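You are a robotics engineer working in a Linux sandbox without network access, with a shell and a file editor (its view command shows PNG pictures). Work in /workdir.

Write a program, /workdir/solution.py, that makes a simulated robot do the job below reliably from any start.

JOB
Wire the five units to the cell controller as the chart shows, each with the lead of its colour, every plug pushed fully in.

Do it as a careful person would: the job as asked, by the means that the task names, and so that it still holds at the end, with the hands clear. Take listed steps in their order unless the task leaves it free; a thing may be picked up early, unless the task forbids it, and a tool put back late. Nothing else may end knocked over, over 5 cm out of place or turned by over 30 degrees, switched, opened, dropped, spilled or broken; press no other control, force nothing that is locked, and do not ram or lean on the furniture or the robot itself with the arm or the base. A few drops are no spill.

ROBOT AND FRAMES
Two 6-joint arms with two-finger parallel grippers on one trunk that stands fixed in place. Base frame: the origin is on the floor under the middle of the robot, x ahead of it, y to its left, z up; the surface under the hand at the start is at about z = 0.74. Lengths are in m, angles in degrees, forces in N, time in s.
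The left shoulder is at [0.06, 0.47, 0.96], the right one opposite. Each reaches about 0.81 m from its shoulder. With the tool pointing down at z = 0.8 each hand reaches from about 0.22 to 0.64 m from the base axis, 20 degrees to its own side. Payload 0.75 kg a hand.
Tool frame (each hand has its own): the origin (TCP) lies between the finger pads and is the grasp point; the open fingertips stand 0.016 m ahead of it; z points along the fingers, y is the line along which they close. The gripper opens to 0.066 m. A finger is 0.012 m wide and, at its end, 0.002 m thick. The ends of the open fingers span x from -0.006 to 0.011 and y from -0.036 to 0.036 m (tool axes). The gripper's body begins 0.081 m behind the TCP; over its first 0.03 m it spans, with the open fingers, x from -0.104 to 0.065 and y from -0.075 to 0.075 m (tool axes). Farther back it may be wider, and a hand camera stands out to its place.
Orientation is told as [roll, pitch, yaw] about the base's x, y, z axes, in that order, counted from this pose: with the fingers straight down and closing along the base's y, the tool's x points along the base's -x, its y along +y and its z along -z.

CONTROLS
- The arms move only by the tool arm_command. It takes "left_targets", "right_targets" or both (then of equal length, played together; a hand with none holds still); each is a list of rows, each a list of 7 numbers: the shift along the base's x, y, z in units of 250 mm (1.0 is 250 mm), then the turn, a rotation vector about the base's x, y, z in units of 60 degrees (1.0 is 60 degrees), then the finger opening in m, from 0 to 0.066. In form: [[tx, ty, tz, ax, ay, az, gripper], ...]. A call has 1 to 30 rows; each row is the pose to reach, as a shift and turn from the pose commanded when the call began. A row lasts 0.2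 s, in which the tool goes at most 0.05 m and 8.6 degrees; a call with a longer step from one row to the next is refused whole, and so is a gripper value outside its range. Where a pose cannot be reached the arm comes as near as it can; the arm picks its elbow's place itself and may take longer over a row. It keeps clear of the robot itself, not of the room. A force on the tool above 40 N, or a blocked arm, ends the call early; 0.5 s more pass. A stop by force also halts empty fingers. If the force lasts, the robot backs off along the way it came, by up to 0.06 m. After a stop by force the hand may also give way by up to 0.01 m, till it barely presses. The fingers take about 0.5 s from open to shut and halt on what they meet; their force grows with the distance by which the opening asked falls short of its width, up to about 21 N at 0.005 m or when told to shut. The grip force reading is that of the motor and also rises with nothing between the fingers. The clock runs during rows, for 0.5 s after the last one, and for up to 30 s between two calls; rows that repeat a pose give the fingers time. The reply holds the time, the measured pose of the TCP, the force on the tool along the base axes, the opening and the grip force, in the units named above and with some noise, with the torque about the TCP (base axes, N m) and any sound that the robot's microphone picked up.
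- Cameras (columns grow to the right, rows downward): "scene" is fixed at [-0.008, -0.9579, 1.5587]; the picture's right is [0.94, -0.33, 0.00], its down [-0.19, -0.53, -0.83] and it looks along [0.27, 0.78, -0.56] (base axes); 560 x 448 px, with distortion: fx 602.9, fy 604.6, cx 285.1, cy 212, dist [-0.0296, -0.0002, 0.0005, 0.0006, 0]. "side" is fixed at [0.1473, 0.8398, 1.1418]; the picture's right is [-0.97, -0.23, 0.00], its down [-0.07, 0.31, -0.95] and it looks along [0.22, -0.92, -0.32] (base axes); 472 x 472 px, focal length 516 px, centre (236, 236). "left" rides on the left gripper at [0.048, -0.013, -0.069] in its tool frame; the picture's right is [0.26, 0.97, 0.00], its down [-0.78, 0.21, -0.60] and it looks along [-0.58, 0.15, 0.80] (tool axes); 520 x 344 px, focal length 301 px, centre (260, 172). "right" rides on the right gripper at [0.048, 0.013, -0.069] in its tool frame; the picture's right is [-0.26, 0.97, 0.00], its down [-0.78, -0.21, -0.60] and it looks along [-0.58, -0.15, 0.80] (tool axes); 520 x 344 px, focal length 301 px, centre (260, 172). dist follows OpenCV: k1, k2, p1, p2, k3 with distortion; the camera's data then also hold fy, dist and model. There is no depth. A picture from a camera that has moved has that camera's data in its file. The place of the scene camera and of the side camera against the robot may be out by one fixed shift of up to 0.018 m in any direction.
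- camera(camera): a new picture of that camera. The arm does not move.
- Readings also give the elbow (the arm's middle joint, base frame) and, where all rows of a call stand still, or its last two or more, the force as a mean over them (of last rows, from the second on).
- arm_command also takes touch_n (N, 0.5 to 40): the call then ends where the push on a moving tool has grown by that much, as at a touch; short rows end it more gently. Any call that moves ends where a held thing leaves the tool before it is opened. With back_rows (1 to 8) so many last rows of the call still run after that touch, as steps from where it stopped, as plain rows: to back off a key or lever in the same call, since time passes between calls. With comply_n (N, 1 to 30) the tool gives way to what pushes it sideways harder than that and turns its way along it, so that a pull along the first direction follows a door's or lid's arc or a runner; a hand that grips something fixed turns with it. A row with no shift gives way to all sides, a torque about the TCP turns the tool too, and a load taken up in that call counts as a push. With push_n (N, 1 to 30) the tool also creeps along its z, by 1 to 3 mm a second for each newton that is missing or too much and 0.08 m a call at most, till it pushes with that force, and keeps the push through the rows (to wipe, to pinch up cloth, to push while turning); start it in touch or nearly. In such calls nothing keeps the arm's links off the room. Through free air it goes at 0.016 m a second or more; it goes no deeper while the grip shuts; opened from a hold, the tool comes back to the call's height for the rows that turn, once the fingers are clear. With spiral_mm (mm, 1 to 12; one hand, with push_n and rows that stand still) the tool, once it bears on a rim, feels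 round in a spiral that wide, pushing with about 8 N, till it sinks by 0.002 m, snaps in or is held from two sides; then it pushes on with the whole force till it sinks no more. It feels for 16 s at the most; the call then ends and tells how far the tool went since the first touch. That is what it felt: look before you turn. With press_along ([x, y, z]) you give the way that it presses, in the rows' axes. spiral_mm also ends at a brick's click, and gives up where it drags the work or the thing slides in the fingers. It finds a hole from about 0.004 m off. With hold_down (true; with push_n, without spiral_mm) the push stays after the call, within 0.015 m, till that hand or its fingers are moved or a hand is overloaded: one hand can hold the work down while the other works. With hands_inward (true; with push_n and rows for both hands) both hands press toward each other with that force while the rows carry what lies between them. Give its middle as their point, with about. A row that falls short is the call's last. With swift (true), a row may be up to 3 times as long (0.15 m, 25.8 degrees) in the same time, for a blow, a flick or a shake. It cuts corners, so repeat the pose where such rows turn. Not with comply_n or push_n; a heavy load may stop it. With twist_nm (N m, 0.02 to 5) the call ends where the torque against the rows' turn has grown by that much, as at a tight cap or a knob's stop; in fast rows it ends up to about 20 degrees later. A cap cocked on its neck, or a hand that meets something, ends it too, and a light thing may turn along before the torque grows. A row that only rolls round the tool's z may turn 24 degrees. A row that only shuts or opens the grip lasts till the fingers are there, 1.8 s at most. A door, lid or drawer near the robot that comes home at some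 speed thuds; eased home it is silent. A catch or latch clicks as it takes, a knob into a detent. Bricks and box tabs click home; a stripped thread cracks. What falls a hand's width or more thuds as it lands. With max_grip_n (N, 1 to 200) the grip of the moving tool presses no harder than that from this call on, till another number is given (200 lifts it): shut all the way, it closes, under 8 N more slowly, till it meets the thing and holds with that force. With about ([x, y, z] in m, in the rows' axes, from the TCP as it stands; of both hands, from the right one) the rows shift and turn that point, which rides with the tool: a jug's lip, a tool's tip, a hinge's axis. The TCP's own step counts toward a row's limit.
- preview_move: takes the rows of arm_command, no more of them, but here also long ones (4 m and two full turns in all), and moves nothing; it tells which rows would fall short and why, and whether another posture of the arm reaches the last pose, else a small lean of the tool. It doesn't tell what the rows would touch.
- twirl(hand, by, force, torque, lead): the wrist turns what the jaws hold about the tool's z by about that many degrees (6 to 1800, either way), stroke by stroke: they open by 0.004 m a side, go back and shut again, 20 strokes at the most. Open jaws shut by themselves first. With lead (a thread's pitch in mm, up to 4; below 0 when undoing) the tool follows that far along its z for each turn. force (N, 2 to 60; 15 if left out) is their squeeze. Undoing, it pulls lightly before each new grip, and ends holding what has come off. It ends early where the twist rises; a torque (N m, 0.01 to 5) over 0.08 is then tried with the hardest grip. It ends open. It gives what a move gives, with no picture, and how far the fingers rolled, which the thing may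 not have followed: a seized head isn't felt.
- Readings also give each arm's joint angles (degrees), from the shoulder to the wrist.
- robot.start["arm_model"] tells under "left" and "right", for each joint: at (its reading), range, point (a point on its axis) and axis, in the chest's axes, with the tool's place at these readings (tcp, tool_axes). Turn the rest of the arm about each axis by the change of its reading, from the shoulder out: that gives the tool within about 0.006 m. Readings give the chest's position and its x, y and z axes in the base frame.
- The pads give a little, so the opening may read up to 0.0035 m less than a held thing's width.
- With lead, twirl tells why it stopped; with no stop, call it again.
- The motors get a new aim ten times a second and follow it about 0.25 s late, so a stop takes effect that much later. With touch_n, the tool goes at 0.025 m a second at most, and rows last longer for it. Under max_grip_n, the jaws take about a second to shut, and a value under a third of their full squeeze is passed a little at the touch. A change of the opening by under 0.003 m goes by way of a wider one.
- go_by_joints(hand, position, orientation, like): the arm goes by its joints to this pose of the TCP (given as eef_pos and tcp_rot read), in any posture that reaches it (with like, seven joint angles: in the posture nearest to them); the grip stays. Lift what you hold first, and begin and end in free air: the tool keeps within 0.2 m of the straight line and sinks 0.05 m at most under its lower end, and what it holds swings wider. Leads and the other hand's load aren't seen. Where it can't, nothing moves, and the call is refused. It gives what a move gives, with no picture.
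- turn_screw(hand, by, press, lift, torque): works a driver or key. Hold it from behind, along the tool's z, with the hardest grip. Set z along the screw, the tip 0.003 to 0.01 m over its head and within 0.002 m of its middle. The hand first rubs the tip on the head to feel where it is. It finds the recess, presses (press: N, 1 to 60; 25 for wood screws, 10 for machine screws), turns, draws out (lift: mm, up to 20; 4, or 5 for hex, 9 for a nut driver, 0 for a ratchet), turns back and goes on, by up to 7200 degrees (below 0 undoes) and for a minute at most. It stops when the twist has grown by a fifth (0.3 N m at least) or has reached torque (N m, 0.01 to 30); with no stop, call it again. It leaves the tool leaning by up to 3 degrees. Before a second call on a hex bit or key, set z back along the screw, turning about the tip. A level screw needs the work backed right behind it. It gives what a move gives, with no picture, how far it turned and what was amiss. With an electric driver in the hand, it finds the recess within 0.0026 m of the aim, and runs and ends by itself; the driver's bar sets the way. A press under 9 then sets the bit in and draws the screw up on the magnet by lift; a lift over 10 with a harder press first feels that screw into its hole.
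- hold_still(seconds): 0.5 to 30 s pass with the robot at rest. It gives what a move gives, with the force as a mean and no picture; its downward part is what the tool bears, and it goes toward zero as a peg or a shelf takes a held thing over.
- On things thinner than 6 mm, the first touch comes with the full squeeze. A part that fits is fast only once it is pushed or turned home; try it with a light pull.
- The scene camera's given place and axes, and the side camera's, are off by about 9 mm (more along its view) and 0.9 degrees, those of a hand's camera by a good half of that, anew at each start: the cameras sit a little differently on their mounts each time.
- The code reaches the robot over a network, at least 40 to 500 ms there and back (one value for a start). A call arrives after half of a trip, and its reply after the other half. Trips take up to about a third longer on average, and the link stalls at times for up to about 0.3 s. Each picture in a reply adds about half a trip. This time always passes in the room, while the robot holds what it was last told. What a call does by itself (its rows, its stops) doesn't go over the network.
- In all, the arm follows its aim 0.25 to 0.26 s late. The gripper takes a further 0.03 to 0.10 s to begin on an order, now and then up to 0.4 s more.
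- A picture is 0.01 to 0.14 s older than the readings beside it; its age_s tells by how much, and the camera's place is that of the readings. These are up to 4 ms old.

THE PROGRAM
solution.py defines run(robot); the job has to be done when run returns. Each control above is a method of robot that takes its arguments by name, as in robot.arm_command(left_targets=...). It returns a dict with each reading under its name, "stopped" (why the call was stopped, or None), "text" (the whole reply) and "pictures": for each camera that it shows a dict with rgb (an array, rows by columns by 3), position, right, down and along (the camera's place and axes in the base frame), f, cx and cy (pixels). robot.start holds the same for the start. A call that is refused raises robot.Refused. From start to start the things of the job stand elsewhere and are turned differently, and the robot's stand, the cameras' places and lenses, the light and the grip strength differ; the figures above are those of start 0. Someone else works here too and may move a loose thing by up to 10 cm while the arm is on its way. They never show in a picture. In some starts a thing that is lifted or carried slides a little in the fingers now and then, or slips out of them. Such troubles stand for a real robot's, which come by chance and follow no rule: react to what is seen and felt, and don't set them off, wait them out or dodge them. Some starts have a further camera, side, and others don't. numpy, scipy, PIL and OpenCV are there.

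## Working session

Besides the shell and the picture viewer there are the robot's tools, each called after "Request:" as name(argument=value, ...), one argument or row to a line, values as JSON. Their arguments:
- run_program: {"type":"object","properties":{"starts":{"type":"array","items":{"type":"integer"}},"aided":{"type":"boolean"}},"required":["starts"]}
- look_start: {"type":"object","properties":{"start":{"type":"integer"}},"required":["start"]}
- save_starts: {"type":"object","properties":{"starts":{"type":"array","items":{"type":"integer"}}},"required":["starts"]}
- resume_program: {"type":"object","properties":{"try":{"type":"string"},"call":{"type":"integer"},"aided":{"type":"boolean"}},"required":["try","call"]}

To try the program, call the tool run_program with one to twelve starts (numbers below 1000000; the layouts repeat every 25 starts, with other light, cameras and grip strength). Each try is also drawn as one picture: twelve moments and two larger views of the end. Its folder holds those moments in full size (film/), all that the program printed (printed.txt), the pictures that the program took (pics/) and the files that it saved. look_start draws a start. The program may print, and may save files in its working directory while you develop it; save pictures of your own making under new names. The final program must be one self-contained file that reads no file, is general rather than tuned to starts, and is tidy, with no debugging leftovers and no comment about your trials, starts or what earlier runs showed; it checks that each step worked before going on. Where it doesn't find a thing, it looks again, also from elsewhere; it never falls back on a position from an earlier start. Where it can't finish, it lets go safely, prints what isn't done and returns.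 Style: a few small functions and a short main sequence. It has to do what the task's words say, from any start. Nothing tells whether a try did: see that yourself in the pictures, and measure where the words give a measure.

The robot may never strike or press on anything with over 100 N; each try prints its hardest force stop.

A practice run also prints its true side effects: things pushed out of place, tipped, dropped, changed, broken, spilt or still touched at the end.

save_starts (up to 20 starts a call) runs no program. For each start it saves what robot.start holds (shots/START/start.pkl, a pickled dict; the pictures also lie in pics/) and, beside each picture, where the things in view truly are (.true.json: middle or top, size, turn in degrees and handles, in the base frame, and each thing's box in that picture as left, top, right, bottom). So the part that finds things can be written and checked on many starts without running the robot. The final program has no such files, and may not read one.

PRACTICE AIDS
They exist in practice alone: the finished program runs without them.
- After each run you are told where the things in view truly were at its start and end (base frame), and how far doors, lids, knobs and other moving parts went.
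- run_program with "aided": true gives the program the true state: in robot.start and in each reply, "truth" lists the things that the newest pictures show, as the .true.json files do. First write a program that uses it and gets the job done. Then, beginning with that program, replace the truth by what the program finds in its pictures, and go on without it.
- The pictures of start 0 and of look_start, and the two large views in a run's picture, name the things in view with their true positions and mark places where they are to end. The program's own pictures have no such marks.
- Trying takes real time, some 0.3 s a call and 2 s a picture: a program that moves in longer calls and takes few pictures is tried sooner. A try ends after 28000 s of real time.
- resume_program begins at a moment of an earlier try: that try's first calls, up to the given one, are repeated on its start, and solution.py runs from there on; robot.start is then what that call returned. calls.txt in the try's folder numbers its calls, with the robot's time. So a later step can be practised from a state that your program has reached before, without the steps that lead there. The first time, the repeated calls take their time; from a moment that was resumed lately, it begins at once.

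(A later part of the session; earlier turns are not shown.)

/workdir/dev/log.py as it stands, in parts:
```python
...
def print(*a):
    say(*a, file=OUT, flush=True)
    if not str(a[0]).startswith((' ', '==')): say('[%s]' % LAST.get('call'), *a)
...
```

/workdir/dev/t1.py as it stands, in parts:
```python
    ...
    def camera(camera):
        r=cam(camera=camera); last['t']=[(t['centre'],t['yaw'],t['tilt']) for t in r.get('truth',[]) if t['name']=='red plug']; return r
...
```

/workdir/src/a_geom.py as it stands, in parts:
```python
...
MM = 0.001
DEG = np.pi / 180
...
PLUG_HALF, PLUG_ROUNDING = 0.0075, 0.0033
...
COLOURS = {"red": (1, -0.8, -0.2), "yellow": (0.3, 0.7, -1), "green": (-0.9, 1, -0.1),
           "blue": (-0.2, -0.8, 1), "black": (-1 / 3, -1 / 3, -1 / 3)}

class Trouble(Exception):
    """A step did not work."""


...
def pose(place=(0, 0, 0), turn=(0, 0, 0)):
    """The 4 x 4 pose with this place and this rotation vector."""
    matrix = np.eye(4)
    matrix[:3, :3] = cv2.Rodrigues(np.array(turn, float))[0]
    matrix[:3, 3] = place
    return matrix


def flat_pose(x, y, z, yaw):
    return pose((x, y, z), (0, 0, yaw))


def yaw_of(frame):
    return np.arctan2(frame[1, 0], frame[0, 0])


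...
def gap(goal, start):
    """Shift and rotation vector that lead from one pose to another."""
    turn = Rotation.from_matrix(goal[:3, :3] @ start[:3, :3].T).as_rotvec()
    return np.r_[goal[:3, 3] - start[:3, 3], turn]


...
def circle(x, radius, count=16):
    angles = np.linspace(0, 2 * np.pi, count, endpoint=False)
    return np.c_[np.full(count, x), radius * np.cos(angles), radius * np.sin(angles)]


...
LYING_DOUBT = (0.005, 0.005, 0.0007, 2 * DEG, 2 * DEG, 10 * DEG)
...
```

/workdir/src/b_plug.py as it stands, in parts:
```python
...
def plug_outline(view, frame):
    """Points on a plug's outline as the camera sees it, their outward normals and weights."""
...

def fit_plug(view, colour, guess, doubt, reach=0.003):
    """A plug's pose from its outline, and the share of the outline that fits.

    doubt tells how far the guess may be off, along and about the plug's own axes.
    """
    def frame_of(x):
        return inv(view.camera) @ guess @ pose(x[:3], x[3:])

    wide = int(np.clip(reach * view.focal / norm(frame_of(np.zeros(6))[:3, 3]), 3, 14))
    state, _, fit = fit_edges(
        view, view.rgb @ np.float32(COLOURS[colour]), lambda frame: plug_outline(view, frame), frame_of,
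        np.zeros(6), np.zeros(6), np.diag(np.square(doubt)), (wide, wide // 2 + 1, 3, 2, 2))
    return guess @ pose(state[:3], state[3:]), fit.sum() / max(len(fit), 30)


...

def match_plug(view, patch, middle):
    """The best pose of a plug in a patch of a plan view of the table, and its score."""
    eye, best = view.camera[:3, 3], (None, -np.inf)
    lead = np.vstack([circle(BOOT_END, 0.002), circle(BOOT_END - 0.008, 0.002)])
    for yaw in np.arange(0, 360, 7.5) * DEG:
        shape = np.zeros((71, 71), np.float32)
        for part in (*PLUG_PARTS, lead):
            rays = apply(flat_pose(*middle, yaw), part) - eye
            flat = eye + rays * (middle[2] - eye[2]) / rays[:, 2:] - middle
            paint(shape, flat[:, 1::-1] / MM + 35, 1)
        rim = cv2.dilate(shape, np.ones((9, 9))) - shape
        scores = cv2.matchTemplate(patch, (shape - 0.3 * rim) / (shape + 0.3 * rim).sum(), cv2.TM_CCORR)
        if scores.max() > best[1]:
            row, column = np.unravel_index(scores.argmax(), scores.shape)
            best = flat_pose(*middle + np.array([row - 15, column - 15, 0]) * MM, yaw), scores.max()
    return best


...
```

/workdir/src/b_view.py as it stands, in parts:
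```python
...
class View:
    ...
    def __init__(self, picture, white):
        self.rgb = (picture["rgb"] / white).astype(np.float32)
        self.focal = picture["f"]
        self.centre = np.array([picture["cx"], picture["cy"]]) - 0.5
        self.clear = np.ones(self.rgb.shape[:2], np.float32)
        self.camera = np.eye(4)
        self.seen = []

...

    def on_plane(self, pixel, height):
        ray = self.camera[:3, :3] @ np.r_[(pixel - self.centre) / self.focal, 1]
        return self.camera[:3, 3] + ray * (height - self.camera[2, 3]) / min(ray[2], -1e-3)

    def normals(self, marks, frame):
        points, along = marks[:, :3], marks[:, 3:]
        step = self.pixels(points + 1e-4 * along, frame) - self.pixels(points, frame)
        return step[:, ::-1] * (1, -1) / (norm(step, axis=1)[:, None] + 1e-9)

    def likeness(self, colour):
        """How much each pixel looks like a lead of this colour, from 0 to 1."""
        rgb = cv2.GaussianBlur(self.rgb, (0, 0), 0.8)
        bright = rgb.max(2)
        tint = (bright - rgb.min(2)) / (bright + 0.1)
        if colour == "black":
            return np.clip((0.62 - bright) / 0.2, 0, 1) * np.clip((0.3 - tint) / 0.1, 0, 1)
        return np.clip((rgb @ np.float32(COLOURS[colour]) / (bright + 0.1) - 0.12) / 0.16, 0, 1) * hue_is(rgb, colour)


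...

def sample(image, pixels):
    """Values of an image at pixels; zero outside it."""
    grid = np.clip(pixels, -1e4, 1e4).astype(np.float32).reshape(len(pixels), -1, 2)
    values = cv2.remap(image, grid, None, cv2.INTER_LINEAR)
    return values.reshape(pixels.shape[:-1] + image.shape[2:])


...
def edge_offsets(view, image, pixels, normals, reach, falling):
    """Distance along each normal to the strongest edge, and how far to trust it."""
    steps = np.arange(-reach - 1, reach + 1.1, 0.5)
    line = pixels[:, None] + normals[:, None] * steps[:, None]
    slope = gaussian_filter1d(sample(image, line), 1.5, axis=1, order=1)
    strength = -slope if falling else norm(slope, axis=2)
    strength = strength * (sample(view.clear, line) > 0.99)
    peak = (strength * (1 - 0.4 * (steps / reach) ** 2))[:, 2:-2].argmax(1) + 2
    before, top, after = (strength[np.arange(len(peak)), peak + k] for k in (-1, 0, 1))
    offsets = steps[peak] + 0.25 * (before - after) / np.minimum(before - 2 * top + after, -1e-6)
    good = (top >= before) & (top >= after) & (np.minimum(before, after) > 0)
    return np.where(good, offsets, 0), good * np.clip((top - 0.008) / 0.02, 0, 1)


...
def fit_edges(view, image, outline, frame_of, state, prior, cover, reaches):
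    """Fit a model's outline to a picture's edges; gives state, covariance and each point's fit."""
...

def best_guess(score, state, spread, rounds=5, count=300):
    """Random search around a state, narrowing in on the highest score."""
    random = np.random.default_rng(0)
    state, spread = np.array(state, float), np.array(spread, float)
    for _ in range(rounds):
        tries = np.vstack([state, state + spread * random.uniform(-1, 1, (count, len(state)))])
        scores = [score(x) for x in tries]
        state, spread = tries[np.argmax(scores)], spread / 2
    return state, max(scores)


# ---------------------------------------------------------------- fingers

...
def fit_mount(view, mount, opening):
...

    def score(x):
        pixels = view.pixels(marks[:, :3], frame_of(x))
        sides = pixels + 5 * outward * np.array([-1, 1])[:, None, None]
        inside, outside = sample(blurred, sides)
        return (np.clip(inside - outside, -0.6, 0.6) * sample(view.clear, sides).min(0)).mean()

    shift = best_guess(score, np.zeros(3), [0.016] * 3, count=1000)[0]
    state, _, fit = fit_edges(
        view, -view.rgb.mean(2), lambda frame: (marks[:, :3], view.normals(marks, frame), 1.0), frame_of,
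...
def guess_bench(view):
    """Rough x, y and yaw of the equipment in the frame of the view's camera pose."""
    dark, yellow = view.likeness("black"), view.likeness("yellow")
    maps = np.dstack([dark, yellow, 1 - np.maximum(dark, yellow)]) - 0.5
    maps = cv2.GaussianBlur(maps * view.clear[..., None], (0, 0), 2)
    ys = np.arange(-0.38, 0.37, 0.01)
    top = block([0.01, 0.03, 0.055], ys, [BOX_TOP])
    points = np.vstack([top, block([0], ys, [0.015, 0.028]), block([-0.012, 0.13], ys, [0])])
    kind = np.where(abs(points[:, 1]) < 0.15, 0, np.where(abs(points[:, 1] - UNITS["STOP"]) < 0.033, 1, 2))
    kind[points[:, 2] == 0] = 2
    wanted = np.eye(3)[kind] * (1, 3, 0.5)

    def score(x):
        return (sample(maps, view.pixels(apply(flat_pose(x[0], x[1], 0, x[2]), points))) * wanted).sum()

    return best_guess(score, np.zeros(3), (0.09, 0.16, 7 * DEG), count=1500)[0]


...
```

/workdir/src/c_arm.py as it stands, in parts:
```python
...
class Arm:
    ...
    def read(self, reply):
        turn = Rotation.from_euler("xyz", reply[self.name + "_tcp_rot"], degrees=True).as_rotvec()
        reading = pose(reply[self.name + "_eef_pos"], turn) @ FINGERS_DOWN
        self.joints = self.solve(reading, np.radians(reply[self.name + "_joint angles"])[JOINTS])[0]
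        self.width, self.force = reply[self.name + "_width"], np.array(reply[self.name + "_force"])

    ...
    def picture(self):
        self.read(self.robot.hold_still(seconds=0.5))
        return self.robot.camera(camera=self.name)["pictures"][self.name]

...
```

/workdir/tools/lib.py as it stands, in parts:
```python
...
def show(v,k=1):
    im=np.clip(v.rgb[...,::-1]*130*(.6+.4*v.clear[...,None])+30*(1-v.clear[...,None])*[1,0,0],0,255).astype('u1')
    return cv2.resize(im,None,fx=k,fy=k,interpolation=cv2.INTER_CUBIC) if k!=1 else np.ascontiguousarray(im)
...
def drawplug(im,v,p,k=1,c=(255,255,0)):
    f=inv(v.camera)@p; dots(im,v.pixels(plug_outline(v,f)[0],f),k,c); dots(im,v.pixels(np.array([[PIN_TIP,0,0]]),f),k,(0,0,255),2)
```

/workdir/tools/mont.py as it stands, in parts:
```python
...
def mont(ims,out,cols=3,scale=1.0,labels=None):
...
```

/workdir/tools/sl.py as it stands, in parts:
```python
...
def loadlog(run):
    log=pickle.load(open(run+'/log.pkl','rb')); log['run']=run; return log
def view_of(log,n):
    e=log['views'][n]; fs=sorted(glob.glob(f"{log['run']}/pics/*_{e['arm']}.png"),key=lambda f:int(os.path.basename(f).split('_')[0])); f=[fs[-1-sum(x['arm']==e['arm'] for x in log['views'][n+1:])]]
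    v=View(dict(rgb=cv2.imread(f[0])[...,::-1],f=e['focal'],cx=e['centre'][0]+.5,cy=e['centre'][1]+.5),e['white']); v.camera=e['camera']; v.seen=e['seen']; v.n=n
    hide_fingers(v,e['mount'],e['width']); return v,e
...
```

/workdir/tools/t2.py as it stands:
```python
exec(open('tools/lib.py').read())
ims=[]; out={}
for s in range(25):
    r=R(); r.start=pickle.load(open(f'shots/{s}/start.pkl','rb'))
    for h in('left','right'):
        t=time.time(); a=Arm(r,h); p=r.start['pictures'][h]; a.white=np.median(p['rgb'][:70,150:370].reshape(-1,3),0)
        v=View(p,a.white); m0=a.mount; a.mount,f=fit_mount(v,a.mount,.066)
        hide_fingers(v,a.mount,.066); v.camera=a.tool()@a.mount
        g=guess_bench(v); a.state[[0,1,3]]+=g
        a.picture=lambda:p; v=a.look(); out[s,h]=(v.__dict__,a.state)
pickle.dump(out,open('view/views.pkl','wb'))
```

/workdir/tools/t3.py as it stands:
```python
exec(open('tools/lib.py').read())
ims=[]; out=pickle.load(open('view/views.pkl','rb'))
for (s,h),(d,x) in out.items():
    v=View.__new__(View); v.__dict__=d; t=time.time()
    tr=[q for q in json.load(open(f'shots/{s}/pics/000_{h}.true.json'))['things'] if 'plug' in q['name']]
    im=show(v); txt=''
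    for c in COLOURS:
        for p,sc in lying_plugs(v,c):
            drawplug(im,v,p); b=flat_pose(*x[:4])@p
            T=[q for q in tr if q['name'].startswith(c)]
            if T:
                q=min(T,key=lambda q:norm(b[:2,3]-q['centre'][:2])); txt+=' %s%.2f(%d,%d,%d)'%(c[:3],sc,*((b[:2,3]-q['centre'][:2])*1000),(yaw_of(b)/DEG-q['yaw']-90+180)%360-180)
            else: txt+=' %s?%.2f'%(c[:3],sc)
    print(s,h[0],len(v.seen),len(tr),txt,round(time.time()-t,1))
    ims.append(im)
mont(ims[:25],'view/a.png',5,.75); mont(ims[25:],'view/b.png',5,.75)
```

View /workdir/view/a.png

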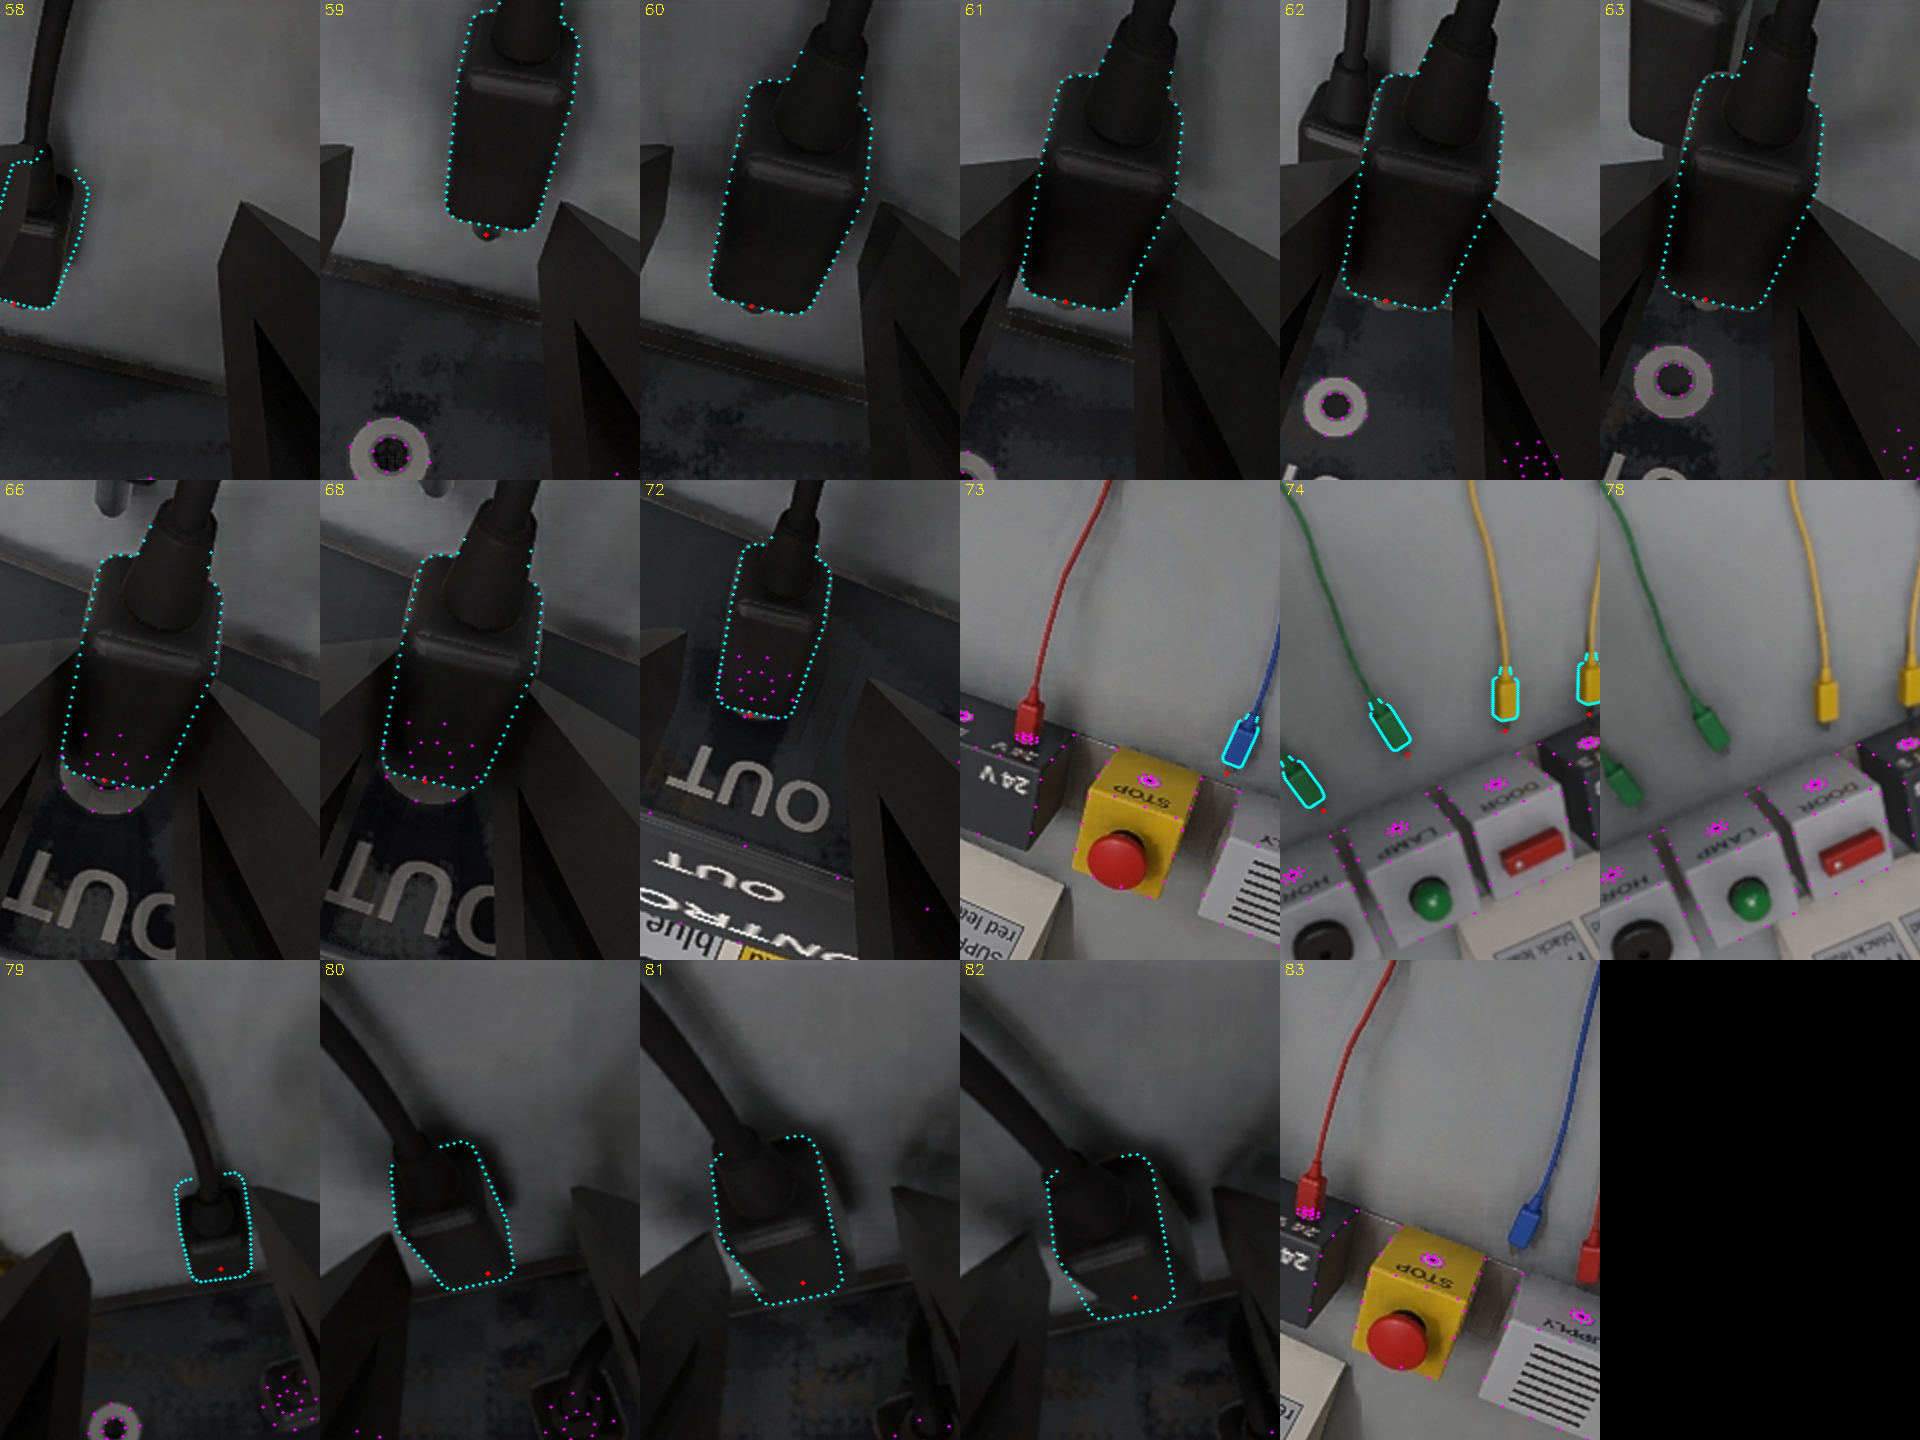

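```bash
cd /workdir && python - <<'EOF'
s=open('src/b_view.py').read()
a=s.index('    def likeness(self, colour):'); b=s.index('def sample(image')
s=s[:a]+'''    def tone(self, colour):
        """An image that is high on a lead of this colour, evened out for shade."""
        return self.rgb @ np.float32(COLOURS[colour]) / (cv2.blur(self.bright, (31, 31)) + 0.15)

    def likeness(self, colour):
        """How much each pixel looks like a lead of this colour, from 0 to 1."""
        if colour == "black":
            size = int(0.05 * self.focal / max(self.camera[2, 3], 0.09))
            around = cv2.morphologyEx(self.bright, cv2.MORPH_CLOSE, np.ones((size, size), np.uint8))
            return ramp(self.bright / (around + 0.02), 0.68, 0.48) * ramp(self.tint, 0.3, 0.2)
        return ramp(self.tint, 0.2, 0.4) * (abs((self.hue - HUES[colour] + 180) % 360 - 180) < 26)


def ramp(values, low, high):
    return np.clip((values - low) / (high - low), 0, 1)


'''+s[b:]
s=s.replace('''        self.focal = picture["f"]
''','''        self.hue, saturation, self.bright = cv2.split(
            cv2.cvtColor(cv2.GaussianBlur(self.rgb, (0, 0), 0.8), cv2.COLOR_RGB2HSV))
        self.tint = saturation * self.bright / (self.bright + 0.1)
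        self.focal = picture["f"]
''')
s=s.replace('''dark, yellow = view.likeness("black"), view.likeness("yellow")''','''dark, yellow = ramp(view.bright, 0.62, 0.42) * ramp(view.tint, 0.3, 0.2), view.likeness("yellow")''')
s=s.replace("good * np.clip((top - 0.008) / 0.02, 0, 1)","good * ramp(top, 0.008, 0.028)")
a=s.index('def best_guess('); b=s.index('# ---------------------------------------------------------------- fingers')
s=s[:b]+'''def contrast(view, image, points, outward, frame, step):
    """How much higher the image is just inside an outline than just outside it."""
    sides = view.pixels(points, frame) + step * outward * np.array([-1, 1])[:, None, None]
    inside, outside = sample(image, sides)
    return (np.clip(inside - outside, -0.5, 0.5) * sample(view.clear, sides).min(0)).mean()


'''+s[b:]
s=s.replace('''    def score(x):
        pixels = view.pixels(marks[:, :3], frame_of(x))
        sides = pixels + 5 * outward * np.array([-1, 1])[:, None, None]
        inside, outside = sample(blurred, sides)
        return (np.clip(inside - outside, -0.6, 0.6) * sample(view.clear, sides).min(0)).mean()

    shift = best_guess(score, np.zeros(3), [0.016] * 3, count=1000)[0]
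''','''    shift = best_guess(lambda x: contrast(view, blurred, marks[:, :3], outward, frame_of(x), 5),
                       np.zeros(3), [0.016] * 3, count=1000)[0]
''')
open('src/b_view.py','w').write(s)
s=open('src/a_geom.py').read()
s=s.replace('''

class Trouble''','''HUES = {"red": 0, "yellow": 45, "green": 140, "blue": 220}


class Trouble''',1)
open('src/a_geom.py','w').write(s)

s=open('src/b_plug.py').read()
a=s.index('def fit_plug('); b=s.index('def match_plug')
s=s[:a]+'''def fit_plug(view, colour, guess, doubt):
    """A plug's pose from its outline near a guess, and the share of the outline that fits.

    doubt tells how far the guess may be off, along and about the plug's own axes.
    """
    def frame_of(x):
        return inv(view.camera) @ guess @ pose(x[:3], x[3:])

    state, _, fit = fit_edges(
        view, view.tone(colour), lambda frame: plug_outline(view, frame), frame_of,
        np.zeros(6), np.zeros(6), np.diag(np.square(doubt)), (4, 3, 2, 2))
    return guess @ pose(state[:3], state[3:]), fit.sum() / max(len(fit), 30)


def track_plug(view, colour, guess, doubt, spread):
    """As fit_plug, but it also searches within spread, in case the plug has moved."""
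    frame = inv(view.camera) @ guess
    points, outward, _ = plug_outline(view, frame)
    step = np.clip(0.0012 * view.focal / norm(frame[:3, 3]), 2, 4)
    image = cv2.GaussianBlur(view.tone(colour), (0, 0), step / 2)
    x = best_guess(lambda x: contrast(view, image, points, outward, frame @ pose(x[:3], x[3:]), step),
                   np.zeros(6), spread, count=250)[0]
    near, far = (fit_plug(view, colour, start, doubt) for start in (guess, guess @ pose(x[:3], x[3:])))
    return far if far[1] > near[1] + 0.06 else near


def lying_plugs(view, colour):
    """The plugs of a colour that lie on the table in this view, as (pose, score), best first."""
    signs, eye = (2 * view.likeness(colour) - 1) * view.clear, view.camera[:3, 3]
    xs, ys = np.arange(-0.42, 0.05, MM), np.arange(-0.6, 0.6, MM)
    corners = np.array([[0, 0], [0, 1], [1, 0], [1, 1]]) * MM
    ground = view.matrix() @ np.array([[0, MM, xs[0]], [MM, 0, ys[0]], [0, 0, PLUG_HALF], [0, 0, 1]])
    plan = cv2.warpPerspective(signs, ground, (len(ys), len(xs)), flags=cv2.WARP_INVERSE_MAP | cv2.INTER_LINEAR)
    plan[eye[0] + (xs - eye[0]) * eye[2] / (eye[2] - PLUG_HALF) > -0.003] = 0
    blobs = cv2.blur(plan, (11, 11)) - 0.7 * np.maximum(cv2.blur(plan, (61, 61)) + 0.3, 0)
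    blobs[-50:] = blobs[:50] = blobs[:, -50:] = blobs[:, :50] = -1
    plugs = []
    for _ in range(4):
        row, column = np.unravel_index(blobs.argmax(), blobs.shape)
        if blobs[row, column] < 0.45:
            break
        patch = plan[row - 50:row + 51, column - 50:column + 51]
        plug, score = match_plug(view, patch, np.array([xs[row], ys[column], PLUG_HALF]))
        cv2.circle(blobs, (int(column), int(row)), 14, -1, -1)
        if score > 0.45 and all(norm(gap(plug, other)[:3]) > 0.013 for other, _ in plugs):
            plug, fit = fit_plug(view, colour, plug, (0.004, 0.004, 0.0005, DEG, DEG, 8 * DEG))
            plugs.append((levelled(plug), min(score, fit + 0.15)))
    return sorted((item for item in plugs if item[1] > 0.45), key=lambda item: -item[1])


def levelled(plug):
    return flat_pose(*plug[:3, 3], yaw_of(plug))


'''.replace('''    corners = np.array([[0, 0], [0, 1], [1, 0], [1, 1]]) * MM
''','')+s[b:]
open('src/b_plug.py','w').write(s)
s=open('src/b_view.py').read()
a=s.index('    def on_plane('); b=s.index('    def normals(')
s=s[:a]+'''    def matrix(self):
        """The 3 x 4 matrix that projects points of the bench frame."""
        return np.c_[np.diag([self.focal, self.focal, 1])[:, :2], np.r_[self.centre, 1]] @ inv(self.camera)[:3]

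'''+s[b:]
open('src/b_view.py','w').write(s)
EOF
sed -i 's/^LYING_DOUBT = .*/LYING_DOUBT = (0.002, 0.002, 0.0005, DEG, DEG, 3 * DEG)/' src/a_geom.py
cat > tools/t4.py <<'EOF'
import sys; __name__='m'
exec(open('tools/sl.py').read())
log=loadlog('runs/008_start0'); ims=[]; U=np.r_[[1000]*3,[1/DEG]*3]
for n,P in [(58,(-.049,.03,7))]+[(k,(-.0404,-.0389,4)) for k in (79,80,81,82)]+[(78,(-.0404,-.0389,4))]:
    v,e=view_of(log,n); t=time.time(); L=lying_plugs(v,'black'); t1=time.time()
    p,f=track_plug(v,'black',flat_pose(P[0],P[1],.0075,P[2]*DEG),LYING_DOUBT,(.008,.008,0,0,0,.2)); print(n,[(gap(q,np.eye(4))*U,round(s,2)) for q,s in L],gap(p,np.eye(4))*U,round(f,2),t1-t,time.time()-t1)
    im=show(v); drawplug(im,v,p); ims+=[im,cv2.cvtColor((v.likeness('black')*255).astype('u1'),8)]
mont(ims,'view/a.png',4,.8)
EOF
python tools/t4.py; python tools/t2.py; python tools/t3.py | awk '{n+=NF-5; print}' | sed -E 's/\([-0-9]+,[-0-9]+,/(/g' | cut -c1-150
```

```text
58 [(array([-48.9,  30.6,   7.6,   0. ,   0. ,   0.6]), np.float64(0.46))] [-48.3  29.4   7.4  -0.3   0.2   7.2] 0.65 0.2682077884674072 0.18903756141662598
79 [(array([-47.8, -38.9,   7.4,   0. ,   0. ,   1.1]), np.float64(0.55))] [-39.9 -38.7   7.3  -0.4   0.4   2.7] 0.69 0.2823207378387451 0.21114373207092285
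80 [] [-39.5 -39.    7.6  -0.4  -0.5   3. ] 0.49 0.19677257537841797 0.17005443572998047
81 [] [-39.3 -39.4   7.4   0.1   0.6   5.6] 0.55 0.24725937843322754 0.16998600959777832
82 [] [-39.  -39.3   7.1  -0.5   1.    5.7] 0.45 0.2605299949645996 0.17414259910583496
78 [(array([-40.6, -38.8,   7.5,   0. ,   0. ,   3.3]), np.float32(0.8))] [-40.5 -38.8   7.5   0.1   0.2   3.6] 0.72 0.2462155818939209 0.17657923698425293
0 l 5 10  red0.79(0) red0.67(0) blu0.78(2) blu0.75(1) bla0.85(0) 1.4
0 r 5 10  yel0.65(4) yel0.62(1) gre0.58(2) gre0.58(1) bla0.83(1) bla0.82(2) 1.4
1 l 4 10  red0.85(4) red0.67(3) yel0.77(3) blu0.83(4) blu0.83(4) bla0.72(-174) 1.4
1 r 4 10  red0.62(-2) yel0.68(0) yel0.67(-2) gre0.61(-5) gre0.59(-2) bla0.85(-3) bla0.84(-1) 1.5
2 l 4 10  red0.79(-3) red0.74(-2) yel0.86(-4) blu0.76(-2) blu0.61(0) bla0.80(-3) 1.6
2 r 6 10  red0.86(2) red0.64(2) yel0.74(0) yel0.72(1) gre0.64(-1) gre0.52(1) bla0.83(1) 1.6
3 l 3 10  red0.77(0) red0.75(-1) yel0.91(-1) yel0.65(-1) blu0.60(-1) blu0.45(0) 1.7
3 r 5 10  red0.77(0) yel0.74(0) yel0.67(-1) gre0.63(0) gre0.61(0) bla0.74(0) 1.4
4 l 4 10  red0.80(5) red0.73(3) blu0.82(3) blu0.76(5) bla0.82(4) 1.5
4 r 5 10  yel0.69(0) yel0.62(0) gre0.62(-3) bla0.85(0) bla0.81(0) 1.0
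5 l 3 10  red0.84(-1) red0.67(0) yel0.86(0) blu0.86(-2) blu0.85(-2) bla0.86(-1) bla0.81(0) 1.5
5 r 3 10  red0.81(-3) red0.61(-4) yel0.84(-3) yel0.84(-5) gre0.71(-6) gre0.70(-5) bla0.74(-4) 1.5
6 l 4 10  red0.82(0) red0.74(0) yel0.67(1) yel0.64(1) blu0.80(0) blu0.71(0) bla0.84(0) 1.5
6 r 5 10  red0.73(-2) yel0.88(-1) yel0.64(0) gre0.67(-3) gre0.60(-2) bla0.79(0) 1.3
7 l 4 10  red0.83(0) red0.62(0) blu0.64(2) 0.9
7 r 5 10  red0.80(-2) yel0.69(-5) yel0.59(-5) gre0.64(-4) gre0.61(-5) bla0.82(-2) 1.3
8 l 5 10  red0.85(7) red0.79(8) blu0.69(8) bla0.84(7) bla0.82(7) 1.3
8 r 4 10  yel0.71(-1) gre0.61(-2) gre0.56(-2) 0.8
9 l 5 10  red0.66(2) blu0.78(1) blu0.70(2) 0.8
9 r 4 10  yel0.81(0) yel0.69(0) gre0.60(-1) gre0.58(-2) bla0.82(-1) bla0.57(-1) 1.5
10 l 5 10  red0.79(0) red0.72(-1) blu0.81(-1) blu0.65(-1) 1.1
10 r 3 10  yel0.86(-2) yel0.63(0) gre0.57(-6) bla0.74(-2) bla0.72(-1) 0.9
11 l 4 10  red0.76(3) red0.50(3) blu0.84(1) blu0.83(1) bla0.84(0) bla0.51(1) 1.2
11 r 4 10  yel0.84(-1) yel0.68(1) gre0.77(-2) gre0.76(-1) bla0.85(-1) bla0.45(-1) 1.1
12 l 4 10  red0.81(1) red0.69(2) blu0.84(2) 1.0
12 r 5 10  red0.61(3) red0.53(2) yel0.64(-1) yel0.60(-1) gre0.59(0) bla0.78(0) 1.5
13 l 5 10  red0.73(-1) red0.57(0) yel0.72(-4) blu0.63(0) blu0.56(1) 1.1
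13 r 4 10  red0.70(0) yel0.87(0) yel0.77(0) gre0.62(1) bla0.80(0) bla0.48(1) 1.0
14 l 3 10  red0.65(0) red0.56(0) blu0.59(3) blu0.52(2) bla0.85(1) bla0.83(1) 0.9
14 r 4 10  yel0.77(3) yel0.73(1) gre0.60(1) bla0.87(3) bla0.84(3) 0.8
15 l 3 10  red0.88(0) red0.84(1) yel0.78(0) blu0.67(1) bla0.83(0) bla0.60(0) 1.4
15 r 4 10  yel0.89(-1) yel0.85(0) gre0.78(-1) gre0.68(-2) bla0.84(0) bla0.84(0) 1.2
16 l 4 10  red0.85(1) red0.73(0) yel0.83(0) yel0.64(-1) blu0.81(0) blu0.81(0) bla0.84(0) bla0.63(-2) 1.6
16 r 2 10  yel0.87(0) gre0.60(-1) gre0.59(0) bla0.82(0) bla0.77(0) 1.1
17 l 3 10  red0.58(-1) red0.58(-4) yel0.52(-1) bla0.56(-1) 0.9
17 r 6 10  red0.84(-2) yel0.87(-1) yel0.74(-1) gre0.72(-1) gre0.63(-6) bla0.81(-1) 1.2
18 l 5 10  red0.87(-3) red0.80(-2) yel0.64(-4) yel0.53(-4) blu0.74(-3) blu0.61(-2) bla0.83(-4) bla0.81(-4) 1.4
18 r 5 10  red0.87(0) yel0.91(0) yel0.74(0) gre0.71(0) gre0.71(0) bla0.84(0) bla0.66(0) 1.6
19 l 4 10  red0.87(-1) red0.70(0) yel0.53(-4) blu0.57(1) 1.2
19 r 5 10  red0.78(0) yel0.85(2) yel0.68(1) gre0.63(-3) gre0.61(1) bla0.81(1) 1.3
20 l 4 10  red0.77(0) red0.65(2) blu0.69(-1) bla0.86(0) 1.0
20 r 4 10  yel0.85(1) yel0.68(3) gre0.71(3) gre0.60(-3) bla0.84(1) bla0.69(2) 1.2
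21 l 5 10  red0.82(-5) red0.51(-5) yel0.46(-3) blu0.80(-4) blu0.75(-6) 0.8
21 r 5 10  red0.82(0) red0.67(-1) yel0.68(-1) yel0.67(0) gre0.74(-1) gre0.67(0) bla0.84(0) 1.3
22 l 4 10  red0.79(-1) red0.68(0) yel0.64(-4) blu0.77(-2) blu0.67(0) bla0.83(-4) 1.2
22 r 6 10  red0.46(0) yel0.89(0) yel0.87(0) gre0.67(0) gre0.62(1) 1.1
23 l 4 10  red0.88(0) red0.81(0) yel0.87(0) blu0.74(2) blu0.56(3) bla0.85(0) bla0.84(0) 1.9
23 r 1 10  yel0.91(-5) yel0.89(-4) gre0.79(-4) gre0.76(-6) bla0.48(-2) 1.4
24 l 4 10  red0.86(1) red0.65(1) yel0.67(0) blu0.83(1) blu0.72(2) 1.7
24 r 4 10  red0.77(-1) yel0.88(0) yel0.69(0) gre0.69(0) gre0.58(-6) bla0.61(0) 1.8
```

```bash
cd /workdir && python tools/t4.py >/dev/null
```

```text
(no output)
```

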